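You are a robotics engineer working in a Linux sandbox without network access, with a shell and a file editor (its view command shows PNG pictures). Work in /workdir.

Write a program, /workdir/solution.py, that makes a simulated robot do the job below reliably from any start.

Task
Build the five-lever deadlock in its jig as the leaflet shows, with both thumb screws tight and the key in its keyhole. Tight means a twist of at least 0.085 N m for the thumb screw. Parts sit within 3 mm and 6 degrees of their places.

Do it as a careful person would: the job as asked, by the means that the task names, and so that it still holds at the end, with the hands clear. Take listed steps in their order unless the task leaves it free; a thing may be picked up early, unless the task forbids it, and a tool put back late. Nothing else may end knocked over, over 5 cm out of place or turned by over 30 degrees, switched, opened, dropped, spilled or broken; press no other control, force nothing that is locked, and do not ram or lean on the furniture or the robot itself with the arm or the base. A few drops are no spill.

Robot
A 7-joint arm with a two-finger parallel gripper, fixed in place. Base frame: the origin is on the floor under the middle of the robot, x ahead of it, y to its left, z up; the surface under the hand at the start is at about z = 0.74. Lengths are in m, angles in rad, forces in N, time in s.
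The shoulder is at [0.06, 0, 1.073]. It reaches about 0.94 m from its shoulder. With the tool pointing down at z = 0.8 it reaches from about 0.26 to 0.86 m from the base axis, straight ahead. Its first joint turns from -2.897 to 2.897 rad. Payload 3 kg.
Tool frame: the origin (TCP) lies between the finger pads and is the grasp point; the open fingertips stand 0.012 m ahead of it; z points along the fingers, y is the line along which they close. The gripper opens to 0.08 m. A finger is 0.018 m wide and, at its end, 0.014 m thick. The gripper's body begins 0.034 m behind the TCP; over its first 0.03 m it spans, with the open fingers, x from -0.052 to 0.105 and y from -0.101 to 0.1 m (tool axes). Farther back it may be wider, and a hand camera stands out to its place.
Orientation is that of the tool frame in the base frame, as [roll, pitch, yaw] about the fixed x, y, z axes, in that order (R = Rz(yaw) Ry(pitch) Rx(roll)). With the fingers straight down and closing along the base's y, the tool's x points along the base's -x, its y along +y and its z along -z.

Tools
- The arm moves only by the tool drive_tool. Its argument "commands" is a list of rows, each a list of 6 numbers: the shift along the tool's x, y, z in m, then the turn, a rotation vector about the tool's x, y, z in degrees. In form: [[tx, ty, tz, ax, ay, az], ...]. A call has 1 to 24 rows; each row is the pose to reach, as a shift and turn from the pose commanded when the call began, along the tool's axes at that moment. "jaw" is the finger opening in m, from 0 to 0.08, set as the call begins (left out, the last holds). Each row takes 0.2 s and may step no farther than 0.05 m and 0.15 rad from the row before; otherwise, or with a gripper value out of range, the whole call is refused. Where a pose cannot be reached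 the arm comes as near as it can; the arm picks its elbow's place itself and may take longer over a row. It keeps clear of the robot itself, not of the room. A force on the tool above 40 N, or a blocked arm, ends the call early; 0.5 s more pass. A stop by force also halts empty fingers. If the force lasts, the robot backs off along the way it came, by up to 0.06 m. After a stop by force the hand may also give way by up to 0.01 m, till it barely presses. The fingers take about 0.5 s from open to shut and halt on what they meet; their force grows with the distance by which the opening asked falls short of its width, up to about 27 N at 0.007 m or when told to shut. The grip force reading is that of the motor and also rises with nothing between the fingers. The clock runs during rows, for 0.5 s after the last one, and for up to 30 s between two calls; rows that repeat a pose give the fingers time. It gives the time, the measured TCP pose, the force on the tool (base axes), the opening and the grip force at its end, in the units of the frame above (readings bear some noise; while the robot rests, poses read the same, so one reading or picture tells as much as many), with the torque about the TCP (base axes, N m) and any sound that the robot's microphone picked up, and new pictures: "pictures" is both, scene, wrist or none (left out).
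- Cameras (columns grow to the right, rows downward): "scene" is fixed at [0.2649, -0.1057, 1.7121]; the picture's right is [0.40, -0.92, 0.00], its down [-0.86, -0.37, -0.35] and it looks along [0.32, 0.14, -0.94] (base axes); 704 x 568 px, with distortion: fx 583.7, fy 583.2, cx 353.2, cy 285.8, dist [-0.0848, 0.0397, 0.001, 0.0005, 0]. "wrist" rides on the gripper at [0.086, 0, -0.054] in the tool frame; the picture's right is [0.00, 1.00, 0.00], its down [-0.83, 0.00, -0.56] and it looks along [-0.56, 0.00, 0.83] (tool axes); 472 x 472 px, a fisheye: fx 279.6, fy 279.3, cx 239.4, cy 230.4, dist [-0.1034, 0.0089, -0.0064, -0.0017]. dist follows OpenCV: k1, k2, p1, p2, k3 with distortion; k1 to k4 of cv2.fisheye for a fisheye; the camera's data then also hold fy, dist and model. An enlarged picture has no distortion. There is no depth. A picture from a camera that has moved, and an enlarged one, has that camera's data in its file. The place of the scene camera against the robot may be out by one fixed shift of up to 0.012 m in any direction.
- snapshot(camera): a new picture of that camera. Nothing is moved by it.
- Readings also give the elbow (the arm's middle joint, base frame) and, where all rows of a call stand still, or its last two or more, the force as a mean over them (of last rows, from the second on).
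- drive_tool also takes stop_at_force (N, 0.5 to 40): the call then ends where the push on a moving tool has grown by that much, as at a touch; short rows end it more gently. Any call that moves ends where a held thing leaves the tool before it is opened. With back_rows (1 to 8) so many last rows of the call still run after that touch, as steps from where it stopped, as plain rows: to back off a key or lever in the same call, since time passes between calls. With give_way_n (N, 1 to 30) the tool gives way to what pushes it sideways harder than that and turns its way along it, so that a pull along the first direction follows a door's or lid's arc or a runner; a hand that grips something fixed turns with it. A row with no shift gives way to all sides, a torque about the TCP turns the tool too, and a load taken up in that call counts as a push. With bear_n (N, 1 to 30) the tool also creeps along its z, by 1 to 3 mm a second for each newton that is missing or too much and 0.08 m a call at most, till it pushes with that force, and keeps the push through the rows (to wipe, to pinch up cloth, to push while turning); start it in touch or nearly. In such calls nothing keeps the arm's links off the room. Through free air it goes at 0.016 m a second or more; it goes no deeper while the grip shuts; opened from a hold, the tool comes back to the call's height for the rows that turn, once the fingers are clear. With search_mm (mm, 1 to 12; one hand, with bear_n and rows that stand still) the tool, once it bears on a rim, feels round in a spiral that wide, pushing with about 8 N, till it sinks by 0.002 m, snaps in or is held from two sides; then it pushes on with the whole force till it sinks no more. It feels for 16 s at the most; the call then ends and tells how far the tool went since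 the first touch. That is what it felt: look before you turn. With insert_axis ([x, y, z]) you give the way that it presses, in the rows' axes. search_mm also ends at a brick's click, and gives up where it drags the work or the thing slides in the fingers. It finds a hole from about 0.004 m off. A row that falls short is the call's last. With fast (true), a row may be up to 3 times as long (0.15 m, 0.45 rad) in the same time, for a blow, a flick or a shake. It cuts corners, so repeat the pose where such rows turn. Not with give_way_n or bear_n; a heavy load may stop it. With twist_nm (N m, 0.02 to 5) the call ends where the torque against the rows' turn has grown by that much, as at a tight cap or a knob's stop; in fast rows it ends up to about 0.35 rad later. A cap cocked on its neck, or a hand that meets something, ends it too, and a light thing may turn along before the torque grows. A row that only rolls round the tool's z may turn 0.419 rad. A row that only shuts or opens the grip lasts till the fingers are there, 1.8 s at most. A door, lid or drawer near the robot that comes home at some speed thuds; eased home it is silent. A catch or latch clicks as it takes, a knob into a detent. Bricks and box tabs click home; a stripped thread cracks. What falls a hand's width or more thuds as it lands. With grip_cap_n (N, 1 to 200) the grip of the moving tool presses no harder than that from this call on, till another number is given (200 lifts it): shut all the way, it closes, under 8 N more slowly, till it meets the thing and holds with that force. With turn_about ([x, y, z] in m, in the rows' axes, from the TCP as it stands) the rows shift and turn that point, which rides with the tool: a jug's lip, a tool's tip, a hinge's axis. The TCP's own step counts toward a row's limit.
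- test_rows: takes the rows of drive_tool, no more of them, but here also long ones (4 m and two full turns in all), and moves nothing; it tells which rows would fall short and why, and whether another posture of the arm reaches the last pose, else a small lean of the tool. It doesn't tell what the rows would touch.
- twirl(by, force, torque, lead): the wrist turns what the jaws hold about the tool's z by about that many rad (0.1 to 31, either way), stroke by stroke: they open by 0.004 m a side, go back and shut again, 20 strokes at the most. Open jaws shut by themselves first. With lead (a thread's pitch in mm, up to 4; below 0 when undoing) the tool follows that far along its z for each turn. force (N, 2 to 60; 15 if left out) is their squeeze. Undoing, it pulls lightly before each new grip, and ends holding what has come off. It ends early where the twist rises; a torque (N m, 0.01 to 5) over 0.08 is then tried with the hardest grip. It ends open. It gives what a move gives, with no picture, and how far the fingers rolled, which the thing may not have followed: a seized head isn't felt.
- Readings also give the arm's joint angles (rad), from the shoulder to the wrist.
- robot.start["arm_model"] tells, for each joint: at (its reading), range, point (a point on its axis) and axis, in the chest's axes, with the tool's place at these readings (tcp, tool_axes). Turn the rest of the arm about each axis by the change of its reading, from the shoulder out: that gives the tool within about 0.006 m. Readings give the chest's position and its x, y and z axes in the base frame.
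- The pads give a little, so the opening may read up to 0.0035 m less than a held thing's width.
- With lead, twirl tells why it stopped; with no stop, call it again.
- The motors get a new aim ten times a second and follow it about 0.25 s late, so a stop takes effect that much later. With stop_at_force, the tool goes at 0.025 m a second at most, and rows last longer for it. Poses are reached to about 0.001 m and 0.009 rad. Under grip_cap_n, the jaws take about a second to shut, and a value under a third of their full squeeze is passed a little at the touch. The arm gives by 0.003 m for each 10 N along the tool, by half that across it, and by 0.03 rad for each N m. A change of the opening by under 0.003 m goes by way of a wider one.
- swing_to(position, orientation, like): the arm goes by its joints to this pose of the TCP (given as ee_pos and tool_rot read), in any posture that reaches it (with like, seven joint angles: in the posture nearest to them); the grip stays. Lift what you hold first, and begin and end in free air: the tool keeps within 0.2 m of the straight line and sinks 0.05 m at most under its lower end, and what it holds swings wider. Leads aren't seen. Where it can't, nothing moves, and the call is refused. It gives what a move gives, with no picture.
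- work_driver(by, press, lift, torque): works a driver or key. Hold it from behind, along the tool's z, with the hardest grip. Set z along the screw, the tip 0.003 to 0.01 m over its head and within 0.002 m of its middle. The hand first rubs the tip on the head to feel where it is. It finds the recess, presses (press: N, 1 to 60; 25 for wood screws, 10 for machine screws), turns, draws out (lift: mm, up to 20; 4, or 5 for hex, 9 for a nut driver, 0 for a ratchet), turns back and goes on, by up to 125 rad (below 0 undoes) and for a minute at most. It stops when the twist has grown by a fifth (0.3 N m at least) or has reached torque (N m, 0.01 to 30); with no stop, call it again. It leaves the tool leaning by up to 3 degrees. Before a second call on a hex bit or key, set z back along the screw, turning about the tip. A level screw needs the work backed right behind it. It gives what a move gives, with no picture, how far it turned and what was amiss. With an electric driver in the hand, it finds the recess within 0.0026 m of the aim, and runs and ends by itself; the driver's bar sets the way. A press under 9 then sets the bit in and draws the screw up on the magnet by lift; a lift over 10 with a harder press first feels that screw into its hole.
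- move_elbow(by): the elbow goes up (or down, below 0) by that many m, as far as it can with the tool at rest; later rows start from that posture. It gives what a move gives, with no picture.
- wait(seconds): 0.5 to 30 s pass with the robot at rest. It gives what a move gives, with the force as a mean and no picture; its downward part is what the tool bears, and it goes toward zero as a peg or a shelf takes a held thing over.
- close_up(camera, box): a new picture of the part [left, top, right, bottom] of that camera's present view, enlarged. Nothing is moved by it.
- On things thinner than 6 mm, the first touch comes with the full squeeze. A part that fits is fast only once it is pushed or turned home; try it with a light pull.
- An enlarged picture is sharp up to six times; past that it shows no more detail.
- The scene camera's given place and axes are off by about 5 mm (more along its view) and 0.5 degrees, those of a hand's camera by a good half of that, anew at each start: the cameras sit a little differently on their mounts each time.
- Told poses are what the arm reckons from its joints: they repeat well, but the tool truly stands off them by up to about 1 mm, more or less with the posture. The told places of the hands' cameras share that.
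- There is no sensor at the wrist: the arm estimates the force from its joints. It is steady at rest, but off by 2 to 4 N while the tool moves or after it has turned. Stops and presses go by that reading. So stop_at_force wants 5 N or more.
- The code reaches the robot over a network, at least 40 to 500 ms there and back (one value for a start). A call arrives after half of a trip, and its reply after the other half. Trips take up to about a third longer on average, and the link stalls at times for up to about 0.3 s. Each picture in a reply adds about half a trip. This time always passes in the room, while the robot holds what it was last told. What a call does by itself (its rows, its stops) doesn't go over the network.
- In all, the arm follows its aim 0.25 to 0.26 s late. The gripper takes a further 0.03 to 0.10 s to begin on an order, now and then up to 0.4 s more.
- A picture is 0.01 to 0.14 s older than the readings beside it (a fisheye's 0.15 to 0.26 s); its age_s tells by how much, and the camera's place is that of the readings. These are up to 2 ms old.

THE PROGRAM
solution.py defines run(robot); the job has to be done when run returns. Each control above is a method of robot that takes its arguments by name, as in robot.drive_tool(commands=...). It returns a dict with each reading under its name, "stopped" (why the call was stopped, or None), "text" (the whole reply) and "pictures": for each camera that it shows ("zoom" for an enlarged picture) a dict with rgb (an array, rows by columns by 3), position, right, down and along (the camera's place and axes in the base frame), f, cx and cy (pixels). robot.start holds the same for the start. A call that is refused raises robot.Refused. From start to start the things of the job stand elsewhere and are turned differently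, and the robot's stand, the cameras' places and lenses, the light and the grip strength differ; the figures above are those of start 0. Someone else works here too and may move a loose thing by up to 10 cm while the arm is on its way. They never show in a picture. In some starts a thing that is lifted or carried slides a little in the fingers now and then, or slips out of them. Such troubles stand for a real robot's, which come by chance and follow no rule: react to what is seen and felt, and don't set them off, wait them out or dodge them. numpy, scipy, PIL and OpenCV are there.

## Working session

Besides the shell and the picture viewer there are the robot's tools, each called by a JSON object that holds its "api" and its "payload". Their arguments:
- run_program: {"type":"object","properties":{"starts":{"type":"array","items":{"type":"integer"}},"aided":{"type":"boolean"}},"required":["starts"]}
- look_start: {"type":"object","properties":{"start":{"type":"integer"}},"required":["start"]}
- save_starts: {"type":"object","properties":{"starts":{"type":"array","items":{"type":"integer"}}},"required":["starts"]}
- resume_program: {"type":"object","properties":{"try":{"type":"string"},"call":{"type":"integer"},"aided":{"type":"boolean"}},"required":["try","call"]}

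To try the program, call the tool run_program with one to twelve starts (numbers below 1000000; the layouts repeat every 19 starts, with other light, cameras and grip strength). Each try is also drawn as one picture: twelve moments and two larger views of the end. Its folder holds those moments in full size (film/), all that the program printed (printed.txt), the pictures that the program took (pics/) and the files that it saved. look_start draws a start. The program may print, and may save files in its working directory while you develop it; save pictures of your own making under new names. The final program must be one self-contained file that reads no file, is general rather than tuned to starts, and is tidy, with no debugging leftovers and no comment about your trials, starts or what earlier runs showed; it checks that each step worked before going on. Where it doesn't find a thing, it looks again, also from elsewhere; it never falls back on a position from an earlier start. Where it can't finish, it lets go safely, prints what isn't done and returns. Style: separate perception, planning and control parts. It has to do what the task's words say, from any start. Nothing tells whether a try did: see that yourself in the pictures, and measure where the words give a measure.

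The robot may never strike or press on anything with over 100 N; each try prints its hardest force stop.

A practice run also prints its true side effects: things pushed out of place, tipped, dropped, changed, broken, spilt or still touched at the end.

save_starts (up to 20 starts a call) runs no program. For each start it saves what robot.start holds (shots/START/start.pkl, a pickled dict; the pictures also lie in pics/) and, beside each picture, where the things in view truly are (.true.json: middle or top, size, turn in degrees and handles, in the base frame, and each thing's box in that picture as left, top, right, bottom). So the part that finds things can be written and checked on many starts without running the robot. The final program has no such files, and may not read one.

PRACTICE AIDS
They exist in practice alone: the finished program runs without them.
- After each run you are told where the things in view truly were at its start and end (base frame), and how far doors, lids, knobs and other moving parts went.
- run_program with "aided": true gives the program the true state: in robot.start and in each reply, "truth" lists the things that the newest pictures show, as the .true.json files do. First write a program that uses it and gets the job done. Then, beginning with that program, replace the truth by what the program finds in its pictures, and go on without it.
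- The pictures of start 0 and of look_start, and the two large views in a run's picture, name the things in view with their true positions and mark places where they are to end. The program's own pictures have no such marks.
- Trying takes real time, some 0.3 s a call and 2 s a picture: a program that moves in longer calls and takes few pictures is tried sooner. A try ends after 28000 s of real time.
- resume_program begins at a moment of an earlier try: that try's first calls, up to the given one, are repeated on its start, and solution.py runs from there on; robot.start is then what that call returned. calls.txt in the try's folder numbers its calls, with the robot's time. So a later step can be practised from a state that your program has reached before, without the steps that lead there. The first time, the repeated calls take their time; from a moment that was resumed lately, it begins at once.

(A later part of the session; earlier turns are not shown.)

View /workdir/pics/a.png

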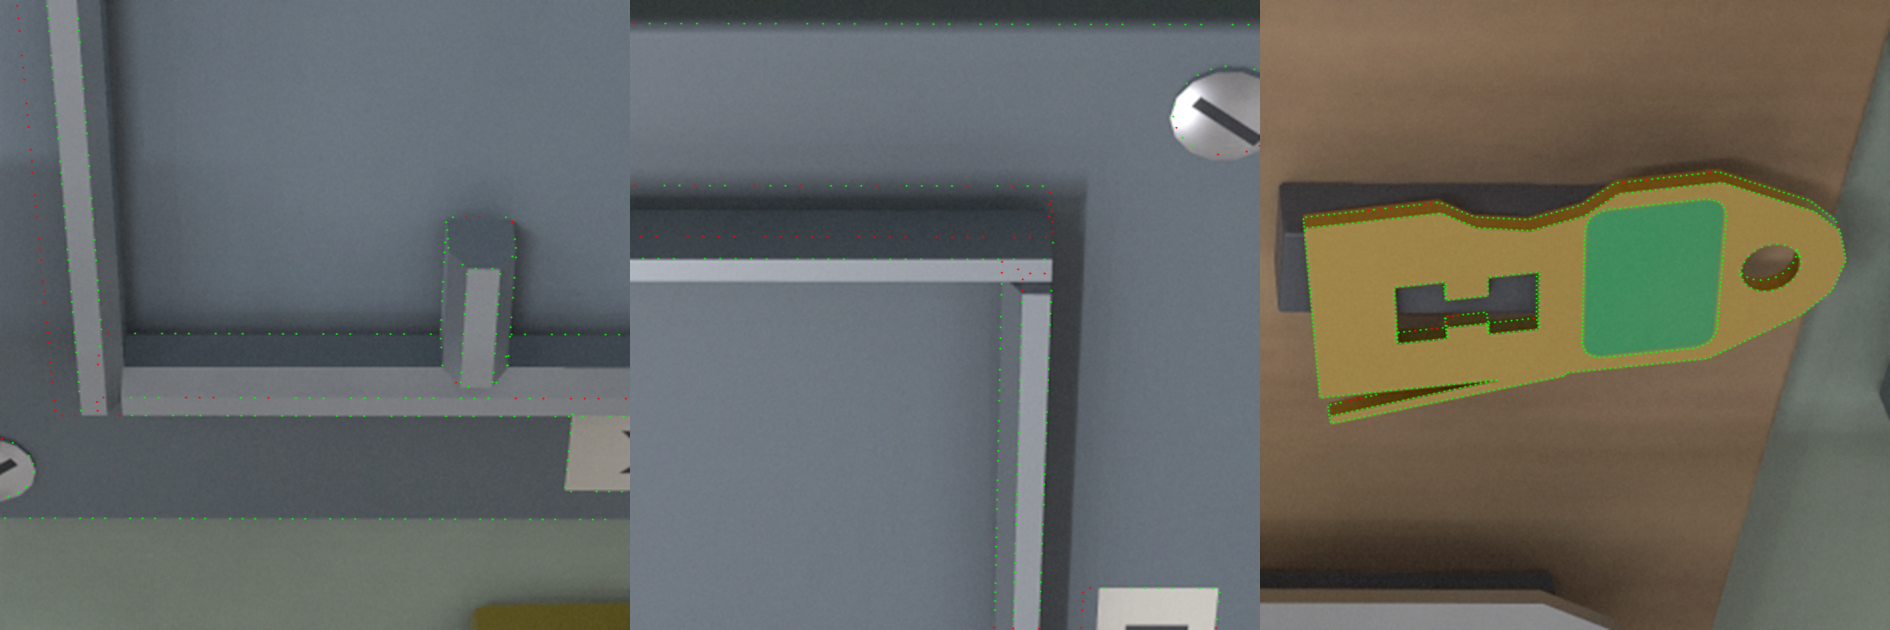

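```bash
cd /workdir; ls; ls dev src runs; cat src/a_head.py
```

```text
dev
mont.py
pics
runs
shots
solution.py
src
start0
dev:
base0.py
cal0.py
core1.py
dX0.npy
dX1.npy
fit1.py
fit2.py
fit3.py
fit4.py
lay.py
meas.py
show.py
t.py

runs:
002_start0
003_start0
004_start0
005_start0

src:
a_head.py
"""Builds the five-lever deadlock in its jig.

The file has five parts: geometry, the shapes of the things, perception,
planning and control, followed by the job that ties them together.
Lengths are in mm and poses are 4 x 4 matrices; only Arm speaks in metres.
"""
from dataclasses import dataclass, field
from functools import cached_property, lru_cache
from itertools import product

import cv2
import numpy as np
from scipy.optimize import least_squares
from scipy.spatial.transform import Rotation

# =============================================================================
# Geometry
# =============================================================================

EX, EY, EZ = np.eye(3)


def unit(v):
    return v / np.maximum(np.linalg.norm(v, axis=-1, keepdims=True), 1e-12)


def dot(a, b):
    return np.einsum("...i,...i->...", a, b)


def frame(rotation, position=(0, 0, 0)):
    pose = np.eye(4)
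    pose[:3, :3], pose[:3, 3] = rotation, position
    return pose


def shift(x=0.0, y=0.0, z=0.0):
    return frame(np.eye(3), (x, y, z))


def turn(axis, degrees):
    return frame(cv2.Rodrigues(np.asarray(axis, float) * np.radians(degrees))[0])


def inverse(pose):
    return frame(pose[:3, :3].T, -pose[:3, :3].T @ pose[:3, 3])


def apply(pose, points):
    return np.asarray(points) @ pose[:3, :3].T + pose[:3, 3]


def nudged(pose, step):
    """The pose shifted by step[:3] and turned about its own origin by step[3:]."""
    rotation = cv2.Rodrigues(np.array(step[3:], float))[0]
    return frame(rotation @ pose[:3, :3], pose[:3, 3] + step[:3])


def step_between(start, end):
    """The step for which nudged(start, step) is end."""
    rotation = Rotation.from_matrix(end[:3, :3] @ start[:3, :3].T)
    return np.r_[end[:3, 3] - start[:3, 3], rotation.as_rotvec()]


def separation(a, b):
    """How far two poses are apart, in mm and in degrees."""
    step = step_between(a, b)
    return np.linalg.norm(step[:3]), np.degrees(np.linalg.norm(step[3:]))


def angle(a, b):
    return np.degrees(np.arccos(np.clip(dot(unit(a), unit(b)), -1, 1)))


def heading(v):
    return np.degrees(np.arctan2(v[1], v[0]))


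def wrap(degrees):
    return (degrees + 180) % 360 - 180


def swing(a, b):
    """The smallest turn that brings direction a onto direction b."""
    axis = np.cross(a, b)
    if np.linalg.norm(axis) < 1e-6:
        axis = np.cross(a, EX if abs(a[0]) < 0.7 else EY)
    return turn(unit(axis), angle(a, b))


def circle(x, y, diameter, corners=24):
    t = np.arange(corners) * 2 * np.pi / corners
    return np.c_[x + diameter / 2 * np.cos(t), y + diameter / 2 * np.sin(t)]


def rectangle(x0, x1, y0, y1, radius=0.0):
    """Anticlockwise from the corner (x1, y1); a rounded corner has two facets."""
    corners = [(x1 - radius, y1 - radius), (x0 + radius, y1 - radius),
               (x0 + radius, y0 + radius), (x1 - radius, y0 + radius)]
    if not radius:
        return corners
    return [(x + radius * np.cos(t), y + radius * np.sin(t))
            for k, (x, y) in enumerate(corners) for t in np.radians(90 * k + np.array([0, 45, 90]))]


class Prism:
    """An outline with holes, drawn out from z0 to z1; top is the outline at z1 if it tapers."""

    BORDER = 4.0

    def __init__(self, outline, z0, z1, material, holes=(), top=None, pose=np.eye(4)):
        self.z0, self.z1, self.material, self.pose = z0, z1, material, pose
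        self.to_local = inverse(pose)
        self.rings = []
        for k, ring in enumerate([outline, *holes]):
            low = np.array(ring, float)
            high = np.array(top, float) if top is not None and k == 0 else low
            if (cv2.contourArea(low.astype("f4"), oriented=True) > 0) != (k == 0):
                low, high = low[::-1], high[::-1]
            self.rings.append((low, high))

    @cached_property
    def _field(self):
        """Signed distance to the outline on a grid, with the grid's corner and pitch."""
        rings = [(low + high) / 2 for low, high in self.rings]
        corner = rings[0].min(0) - self.BORDER
        extent = rings[0].max(0) + self.BORDER - corner
        pitch = max(0.08, extent.max() / 900)
        mask = np.zeros((np.ceil(extent / pitch).astype(int) + 1)[::-1], np.uint8)
        cv2.fillPoly(mask, [np.round((r - corner) / pitch).astype(np.int32) for r in rings], 1)
        outside, inside = (cv2.distanceTransform(m, cv2.DIST_L2, 5) for m in (1 - mask, mask))
        return (outside - np.maximum(inside - 1, 0)) * pitch, corner, pitch

    def _outline_distance(self, xy):
        grid, corner, pitch = self._field
        cell = (xy - corner) / pitch + 0.5
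        column = np.clip(cell[..., 0], 0, grid.shape[1] - 1)
        row = np.clip(cell[..., 1], 0, grid.shape[0] - 1)
        beyond = np.hypot(cell[..., 0] - column, cell[..., 1] - row) * pitch
        return grid[row.astype(int), column.astype(int)] + beyond

    def distance(self, points):
        local = apply(self.to_local, points)
        across = self._outline_distance(local[..., :2])
        along = np.maximum(self.z0 - local[..., 2], local[..., 2] - self.z1)
        return np.where((across > 0) & (along > 0), np.hypot(across, along), np.maximum(across, along))

    def hides(self, points, eye, margin=0.0):
        """Which of the points this prism hides from the eye."""
        grid, corner, pitch = self._field
        start = apply(self.to_local, points)
        ray = apply(self.to_local, eye) - start + 1e-9
        low = np.r_[corner + self.BORDER, self.z0] - margin
        high = np.r_[corner + np.array(grid.shape[::-1]) * pitch - self.BORDER, self.z1] + margin
        a, b = (low - start) / ray, (high - start) / ray
        enter = np.maximum(np.minimum(a, b).max(1), 0)
        leave = np.minimum(np.maximum(a, b).min(1), 1)
        hidden = leave > enter
        if hidden.any():
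            t = np.linspace(enter[hidden], leave[hidden], 16, axis=1)[..., None]
            path = start[hidden, None, :2] + t * ray[hidden, None, :2]
            hidden[hidden] = self._outline_distance(path).min(1) < margin
        return hidden

    def edges(self):
        """Rows of start, end and the normals of the two faces that meet there."""
        rows = []
        for low, high in self.rings:
            low, high = np.c_[low, np.full(len(low), self.z0)], np.c_[high, np.full(len(low), self.z1)]
            side = unit(np.cross(np.roll(low, -1, 0) - low, high - low))
            up = np.tile(EZ, (len(low), 1))
            rows.append(np.stack([high, np.roll(high, -1, 0), up, side], 1))
            if self.z1 - self.z0 > 0.5:
                rows.append(np.stack([low, np.roll(low, -1, 0), -up, side], 1))
                rows.append(np.stack([low, high, np.roll(side, 1, 0), side], 1))
        rows = np.concatenate(rows) @ self.pose[:3, :3].T
        rows[:, :2] += self.pose[:3, 3]
        return rows

    def skin(self, spacing):
        """Points spread over the faces, and the normals there."""
        outline = self.rings[0][1]
        counts = np.ceil(np.ptp(outline, axis=0) / spacing).astype(int)
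        axes = [np.linspace(a, b, 2 * n + 1)[1::2] for a, b, n in zip(outline.min(0), outline.max(0), counts)]
        flat = np.stack(np.meshgrid(*axes), -1).reshape(-1, 2)
        flat = flat[self._outline_distance(flat) < -0.3]
        rows = [(*xy, z, 0, 0, sign) for z, sign in ((self.z0, -1), (self.z1, 1)) for xy in flat]
        levels = np.linspace(0, 1, 2 * int(np.ceil((self.z1 - self.z0 - 0.5) / spacing)) + 1)[1::2]
        for (low, high), level in product(self.rings, levels):
            ring = low + level * (high - low)
            run = np.roll(ring, -1, 0) - ring
            ends = np.cumsum(np.linalg.norm(run, axis=1))
            for s in np.arange(spacing / 2, ends[-1], spacing):
                k = np.searchsorted(ends, s)
                way = unit(run[k])
                xy = ring[k] + run[k] - way * (ends[k] - s)
                rows.append((*xy, self.z0 + level * (self.z1 - self.z0), way[1], -way[0], 0))
        rows = np.array(rows, float).reshape(-1, 6)
        return apply(self.pose, rows[:, :3]), rows[:, 3:] @ self.pose[:3, :3].T


def block(x0, x1, y0, y1, z0, z1, material="plain"):
    return Prism(rectangle(x0, x1, y0, y1), z0, z1, material)


def rod(x, y, diameter, z0, z1, material, top=None, bore=None):
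    return Prism(circle(x, y, diameter), z0, z1, material,
                 holes=[circle(x, y, bore)] if bore else (), top=circle(x, y, top) if top else None)


class Table:
    """Equally long arrays, one row for each sample; indexing picks rows."""

    def __init__(self, **columns):
        self.__dict__.update(columns)

    def __getitem__(self, rows):
        return Table(**{name: column[rows] for name, column in self.__dict__.items()})

    def __len__(self):
        return len(self.point)

    def thinned(self, most):
        return self if len(self) <= most else self[np.linspace(0, len(self) - 1, most).astype(int)]


class Shape:
    """A rigid thing made of prisms."""

    def __init__(self, *prisms, spacing=1.0):
        self.prisms, self.spacing = prisms, spacing

    def distance(self, points):
        return np.min([prism.distance(points) for prism in self.prisms], axis=0)

    def hides(self, points, eye, margin=0.0):
        hidden = np.zeros(len(points), bool)
        for prism in self.prisms:
            if prism.z1 - prism.z0 > 0.5:
                hidden |= prism.hides(points, eye, margin)
        return hidden

    @cached_property
    def corners(self):
        return np.unique(np.concatenate([prism.edges()[:, 0] for prism in self.prisms]).round(2), axis=0)

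    @cached_property
    def middle(self):
        return (self.corners.min(0) + self.corners.max(0)) / 2

    @cached_property
    def radius(self):
        return np.linalg.norm(self.corners - self.middle, axis=1).max()

    def _buried(self, points, owner):
        return np.any([(prism.distance(points) < 0) & (owner != k) for k, prism in enumerate(self.prisms)], axis=0)

    @cached_property
    def edges(self):
        """Samples along the edges. normals: of the two faces; ways: where these faces lead."""
        rows = [prism.edges() for prism in self.prisms]
        owner = np.concatenate([np.full(len(r), k) for k, r in enumerate(rows)])
        rows = np.concatenate(rows)
        length = np.linalg.norm(rows[:, 1] - rows[:, 0], axis=1)
        count = np.maximum(np.round(length / self.spacing), 1).astype(int)
        source = np.repeat(np.arange(len(rows)), count)
        share = np.concatenate([(np.arange(n) + 0.5) / n for n in count])
        start, end, first, second = rows[source].transpose(1, 0, 2)
        owner = owner[source]
        point, tangent = start + share[:, None] * (end - start), unit(end - start)
        sharp = dot(first, second) < np.where(length[source] > 11, 0.75, 0.64)
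        printed = np.array([p.z1 - p.z0 <= 0.5 for p in self.prisms])[owner]
        covered = [self._buried(point + 0.35 * unit(way), owner) & ~printed
                   for way in (first - second, second - first, first + second)]
        filled = np.sum(covered, axis=0)
        hollow = sharp & (filled == 2) & covered[2]
        first = np.where((hollow & covered[0])[:, None], -first, first)
        second = np.where((hollow & covered[1])[:, None], -second, second)
        normals = np.stack([first, second], 1)
        ways = np.cross(tangent[:, None], normals)
        ways *= (np.sign(dot(ways, normals[:, ::-1])) * np.where(hollow, 1, -1)[:, None])[..., None]
        normals[printed, 1] = normals[printed, 0]
        material = np.array([p.material for p in self.prisms])[owner]
        samples = Table(point=point, tangent=tangent, normals=normals, ways=ways, sharp=sharp,
                        material=material, source=source, share=share)
        return samples[np.where(sharp, (filled == 0) | hollow, ~covered[2])]

    @cached_property
    def skin(self):
        """Samples on the faces that lie open."""
        parts = [prism.skin(2.5 * self.spacing) for prism in self.prisms]
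        owner = np.concatenate([np.full(len(p), k) for k, (p, _) in enumerate(parts)])
        point, normal = (np.concatenate(column) for column in zip(*parts))
        material = np.array([p.material for p in self.prisms])[owner]
        covered = self._buried(point + 0.02 * normal, owner) | self._buried(point + 0.3 * normal, owner)
        return Table(point=point, normal=normal, material=material)[~covered]

    def edges_seen_from(self, eye, most):
        """The edge samples that show from there; way points into the face that shows best."""
        edges = self.edges
        facing = dot(edges.normals, unit(eye - edges.point)[:, None])
        shown = np.where(edges.sharp, facing.max(1) > 0.05, facing[:, 0] * facing[:, 1] < 0)
        rows = np.flatnonzero(shown)
        rows = rows[np.linspace(0, len(rows) - 1, min(len(rows), most * 3 // 2)).astype(int)]
        edges, facing = edges[rows], facing[rows]
        outward = unit(edges.normals.sum(1))
        best = edges.ways[np.arange(len(rows)), facing.argmax(1)]
        edges.way = np.where(edges.sharp[:, None], best, -outward)
        edges.lifted = edges.point + 0.3 * outward
        edges.rim = facing.min(1) < 0
        return edges[~self.hides(edges.lifted, eye)]

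    def skin_seen_from(self, eye, most):
        skin = self.skin[dot(self.skin.normal, unit(eye - self.skin.point)) > 0.25].thinned(most * 3 // 2)
        return skin[~self.hides(skin.point + 0.3 * skin.normal, eye)]
```

```bash
cd /workdir; cat dev/base0.py; cat dev/core1.py; cat dev/lay.py; cat dev/show.py; cat mont.py
```

```text
import numpy as np, cv2, pickle, time
from scipy.spatial.transform import Rotation as Rot
DOWN=np.diag([-1.,1,-1])
def pose(R,p):
    T=np.eye(4);T[:3,:3]=R;T[:3,3]=p;return T
def rz(a): return Rot.from_euler('z',a).as_matrix()
def ry(a): return Rot.from_euler('y',a).as_matrix()
def rx(a): return Rot.from_euler('x',a).as_matrix()
def tool_of(r): return pose(Rot.from_euler('xyz',r['tool_rot']).as_matrix(),r['ee_pos'])
def cam_of(p): return pose(np.column_stack([p['right'],p['down'],p['along']]),p['position'])
class Arm:
    def __init__(s,robot):
        s.r=robot; s.last=robot.start; s.T=tool_of(s.last); s.cmd=s.T.copy(); s.log=[]
        p=robot.start['pictures'] if 'wrist' in robot.start.get('pictures',{}) and 'scene' in robot.start['pictures'] else robot.drive_tool(commands=[[0]*6],pictures='both')['pictures']
        s.w=p['wrist']; s.sc=p['scene']
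        s.X=np.linalg.inv(s.T)@cam_of(s.w)
    def upd(s,r):
        s.last=r; s.T=tool_of(r); return r
    def go(s,T,step=0.045,ang=0.14,hold=1,verbose=True,**kw):
        D=np.linalg.inv(s.cmd)@T
        rv=Rot.from_matrix(D[:3,:3]).as_rotvec(); t=D[:3,3]
        n=int(max(1,np.ceil(np.linalg.norm(t)/step),np.ceil(np.linalg.norm(rv)/ang)))
        if n+hold>24:
            s.go(s.cmd@pose(Rot.from_rotvec(rv/2).as_matrix(),t/2),step,ang,0,False); return s.go(T,step,ang,hold,verbose,**kw)
        rows=[[*(t*i/n),*np.degrees(rv*i/n)] for i in list(range(1,n+1))+[n]*hold]
        r=s.upd(s.r.drive_tool(commands=[[float(v) for v in x] for x in rows],**kw))
        s.cmd=T.copy() if not r['stopped'] else s.T.copy()
        if verbose: print('go t=%.1f'%r['time'],'p',r['ee_pos'],'err mm',np.round((s.T[:3,3]-T[:3,3])*1e3,2),'mrad',np.round(Rot.from_matrix(s.T[:3,:3]@T[:3,:3].T).as_rotvec()*1e3,1),'F',r['contact_force'],'gap',r['finger_gap'],r['grip_force'],'q',r['joint angles'],r['stopped'])
        return r
    def proj(s,P,cam='wrist'):
        C=s.T@s.X if cam=='wrist' else cam_of(s.sc); p=s.w if cam=='wrist' else s.sc
        Q=(np.atleast_2d(P)-C[:3,3])@C[:3,:3]
        K=np.array([[p['f'],0,p['cx']],[0,p['fy'],p['cy']],[0,0,1]])
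        if cam=='wrist': return cv2.fisheye.projectPoints(Q[None],np.zeros(3),np.zeros(3),K,np.array(p['dist']))[0].reshape(-1,2)
        return cv2.projectPoints(Q,np.zeros(3),np.zeros(3),K,np.array(p['dist']))[0].reshape(-1,2)
    def zoom(s,P,rad,name,cam='wrist'):
        C=s.T@s.X if cam=='wrist' else cam_of(s.sc)
        P=np.array(P,float)
        uv=s.proj(np.array([P+a*rad*C[:3,k] for k in (0,1) for a in (-1,1)]),cam)
        return s.box([*uv.min(0),*uv.max(0)],name,cam)
    def box(s,b,name,cam='wrist'):
        b=[int(round(float(np.clip(v,0,471 if cam=='wrist' else (703,567)[i%2])))) for i,v in enumerate(b)]
        try: r=s.r.close_up(camera=cam,box=b)
        except s.r.Refused as e:
            print('refused',name,b,e); return
        s.log.append(dict(name=name,cam=cam,box=b,pic=r['pictures']['zoom'],T=s.T.copy(),gap=s.last['finger_gap'],truth=r.get('truth'),q=s.last['joint angles']))
    def look(s,P,psi,dist,rad,name,pitch=0,off=34):
        R=rz(np.radians(psi))@DOWN@ry(np.radians(pitch))
        d=R@np.array([-np.sin(np.radians(off)),0,np.cos(np.radians(off))])
        s.go(pose(R,np.array(P)-d*dist-R@s.X[:3,3]))
        s.zoom(P,rad,name)
    def save(s,f='log.pkl'):
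        pickle.dump(dict(log=s.log,X=s.X,w=s.w,sc=s.sc),open(f,'wb'))
exec(open('/workdir/src/a_head.py').read())
import pickle,sys
sys.path.insert(0,'/workdir')
from mont import mont
np.set_printoptions(precision=2,suppress=True,linewidth=200)
class View:
    def __init__(s,p,dX=np.eye(4)):
        s.rgb=p['rgb'];s.f=p['f'];s.c=np.array([p['cx'],p['cy']])
        U,_,V=np.linalg.svd(np.column_stack([p['right'],p['down'],p['along']]))
        s.told=frame(U@V,np.array(p['position'])*1e3);s.pose=s.told@dX
        s.im=cv2.GaussianBlur(s.rgb.astype('f4'),(0,0),0.7);s.occ=[]
    def project(s,P):
        q=apply(inverse(s.pose),P);return q[...,:2]/q[...,2:]*s.f+s.c
    def scale(s,P): return s.f/apply(inverse(s.pose),P)[...,2]
def sample(im,uv): 
    uv=uv.astype('f4');return cv2.remap(im,uv[...,0],uv[...,1],cv2.INTER_LINEAR,borderMode=cv2.BORDER_REPLICATE)
def match(shape,pose,v,r,off=np.zeros(2)):
    e=shape.edges_seen_from(apply(inverse(pose),v.pose[:3,3]),1500)
    for sh,T in v.occ: e=e[~sh.hides(apply(inverse(T)@pose,e.lifted),apply(inverse(T),v.pose[:3,3]),0.5)]
    P=apply(pose,e.point);u=v.project(P)+off
    t=unit(v.project(apply(pose,e.point+.01*e.tangent))+off-u);n=t[:,::-1]*[1,-1]
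    R=max(r*v.scale(P).mean(),2);s=np.arange(-R-1,R+1.01,.5)
    G=u[:,None]+s[None,:,None]*n[:,None]
    pr=sum(sample(v.im,G+k*t[:,None]) for k in(-1.5,0,1.5))/3
    g=np.linalg.norm(pr[:,2:]-pr[:,:-2],axis=2);br=pr[:,1:-1].mean(2);s=s[1:-1]
    a,b,c=g[:,:-2],g[:,1:-1],g[:,2:];pk=(b>a)&(b>=c)
    pos=s[1:-1]+.5*.5*(a-c)/np.minimum(a-2*b+c,-1e-6)
    st=b/(1.5+.035*br[:,1:-1]);w=pk*st**4/(1+st**4)*np.exp(-.5*(np.where(pk,pos,0)/(R*.6))**2)*st**.3
    k=w.argmax(1);i=np.arange(len(k));ok=(w[i,k]>.25)&(u>3).all(1)&(u<np.array(v.rgb.shape[1::-1])-4).all(1)
    return e[ok],(u+pos[i,k,None]*n)[ok],n[ok],u,ok
def draw(shape,pose,v,off=np.zeros(2),gam=.7,k=2):
    e,q,n,u,ok=match(shape,pose,v,0.2,off)
    im=cv2.resize((255*(v.rgb[...,::-1]/255.)**gam).astype('u1'),None,fx=k,fy=k,interpolation=cv2.INTER_CUBIC)
    for p,o in zip(u,ok): cv2.circle(im,tuple(np.round(((p+.5)*k-.5)*16).astype(int).tolist()),14,(0,255,0) if o else (0,0,255),-1,cv2.LINE_AA,4)
    return im
def pfit(make,par,free,groups,radii=(1.5,1,.6,.4,.3,.25),flat=True,cal=False,sig=0.15):
    """groups: list of [pose, views]; fits poses, view offsets, free params and optionally the mount"""
    par=dict(par);views=[v for _,vs in groups for v in vs];offs=np.zeros((len(views),2))
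    for it,r in enumerate(radii):
        sh=make(**par);M=[];j=0
        for gi,(T,vs) in enumerate(groups):
            for v in vs:
                sc=v.scale(T[:3,3]);M.append((gi,v,sc,inverse(v.told)@v.pose,*match(sh,T,v,r,offs[j]*sc)[:3]));j+=1
        fr=free if it>0 else [];G=len(groups);nv=len(views);cache={}
        def un(x): return x[:6*G].reshape(G,6)*([1,1,1,0,0,.01] if flat else [1,1,1,.01,.01,.01]),x[6*G:6*G+2*nv].reshape(nv,2),x[6*G+2*nv:6*G+2*nv+6]*[1,1,1,.01,.01,.01]*cal,x[6*G+2*nv+6:]
        def res(x):
            d,o,c,pp=un(x);key=pp.tobytes()
            if key not in cache: cache[key]=np.concatenate([p.edges() for p in make(**{**par,**{k:par[k]+z for k,z in zip(fr,pp)}}).prisms])
            rows=cache[key];out=[]
            for j,(gi,v,sc,dX,e,q,n) in enumerate(M):
                v.pose=v.told@nudged(dX,c)
                P=rows[e.source,0]+e.share[:,None]*(rows[e.source,1]-rows[e.source,0])
                out.append(dot(v.project(apply(nudged(groups[gi][0],d[gi]),P))+o[j]*sc-q,n)/sc)
            return np.concatenate(out+[o.ravel()*.2/sig,x*.01])
        x0=np.r_[np.zeros(6*G),offs.ravel(),np.zeros(6+len(fr))]
        s=least_squares(res,x0,loss='soft_l1',f_scale=r/5,max_nfev=15);res(s.x)
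        d,offs,c,pp=un(s.x)
        for g,dd in zip(groups,d): g[0]=nudged(g[0],dd)
        for k,z in zip(fr,pp): par[k]+=z
    print('med',np.median(abs(s.fun)).round(3),'offs rms',offs.std().round(2),{k:round(float(par[k]),2) for k in free})
    for T,_ in groups: print('   ',T[:3,3],round(heading(T[:3,0]),2),round(angle(T[:3,2],EZ),2))
    return [draw(make(**par),groups[gi][0],v,offs[j]*sc) for j,(gi,v,sc,*_) in enumerate(M)]
ALONG_X=frame(np.array([[0,0,1.],[1,0,0],[0,1,0]]))   # outline in (y,z), drawn along x
ALONG_Y=frame(np.array([[1.,0,0],[0,0,-1],[0,1,0]]))   # outline in (x,z), drawn along -y
from core1 import *
import json
def truth(i):
    T={}
    for c in ('scene','wrist'):
        for t in json.load(open(f'/workdir/shots/{i}/pics/000_{c}.true.json'))['things']: T[(t['name'],tuple(t['centre']))]=t
    return list(T.values())
def station(i):
    k=[t for t in truth(i) if t['name']=='lever key'][0]
    return shift(k['centre'][0]*1e3,k['centre'][1]*1e3,750)@turn(EZ,k['yaw'])@shift(-240.8,-131.8,0)
if __name__=='__main__':
  ims=[]
  for i in range(19):
    J=station(i);print(i,J[:2,3].round(),round(heading(J[:3,0])),[(t['name'],apply(inverse(J),np.array(t['centre'])*1e3).round(),t['size']) for t in truth(i) if 'leaf' in t['name']])
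    p=pickle.load(open(f'/workdir/shots/{i}/start.pkl','rb'))['pictures']['scene'];v=View(p)
    X,Y=np.meshgrid(np.arange(-450,550,2.),np.arange(320,-380,-2.));q=apply(inverse(v.pose)@J,np.stack([X,Y,X*0-10],-1))
    u=cv2.projectPoints(q.reshape(-1,3),np.zeros(3),np.zeros(3),np.array([[p['f'],0,p['cx']],[0,p['fy'],p['cy']],[0,0,1]]),p['dist'])[0].reshape(*X.shape,2)
    im=sample(p['rgb'][...,::-1].copy(),u)
    for x in range(-400,550,100):
        for y in range(-300,320,100): cv2.drawMarker(im,((x+450)//2,(320-y)//2),(0,0,255),0,5)
    cv2.putText(im,str(i),(5,340),0,.6,(0,255,255));ims.append(im)
  mont('../pics/b.png',ims,4)
import sys,pickle,cv2,numpy as np
sys.path.insert(0,'/workdir')
from mont import mont
L=pickle.load(open(sys.argv[1],'rb'))['log']
names=sys.argv[5:]
ims=[]
for i,e in enumerate(L):
    if any(e['name'].startswith(n) or n==str(i) for n in names):
        im=e['pic']['rgb'][...,::-1].copy(); cv2.putText(im,f"{i} {e['name']}",(3,14),0,0.5,(0,255,255),1); ims.append(im)
mont(sys.argv[2],ims,int(sys.argv[3]),int(sys.argv[4]) or None)
import sys,cv2,numpy as np
def mont(out,files,cols=3,size=None,labels=True):
    ims=[]
    for f in files:
        im=cv2.imread(f) if isinstance(f,str) else f.copy()
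        if size: im=cv2.resize(im,(size,int(size*im.shape[0]/im.shape[1])),interpolation=cv2.INTER_AREA if size<im.shape[1] else cv2.INTER_CUBIC)
        if isinstance(f,str) and labels: cv2.putText(im,f.split('/')[-1][:-4],(3,12),0,0.4,(0,255,255),1)
        ims.append(im)
    h=max(i.shape[0] for i in ims); w=max(i.shape[1] for i in ims)
    ims=[cv2.copyMakeBorder(i,0,h-i.shape[0],0,w-i.shape[1],0) for i in ims]
    while len(ims)%cols: ims.append(ims[0]*0)
    cv2.imwrite(out,np.vstack([np.hstack(ims[i:i+cols]) for i in range(0,len(ims),cols)]))
if __name__=='__main__':
    mont(sys.argv[1],sys.argv[4:],int(sys.argv[2]),int(sys.argv[3]) or None)
```

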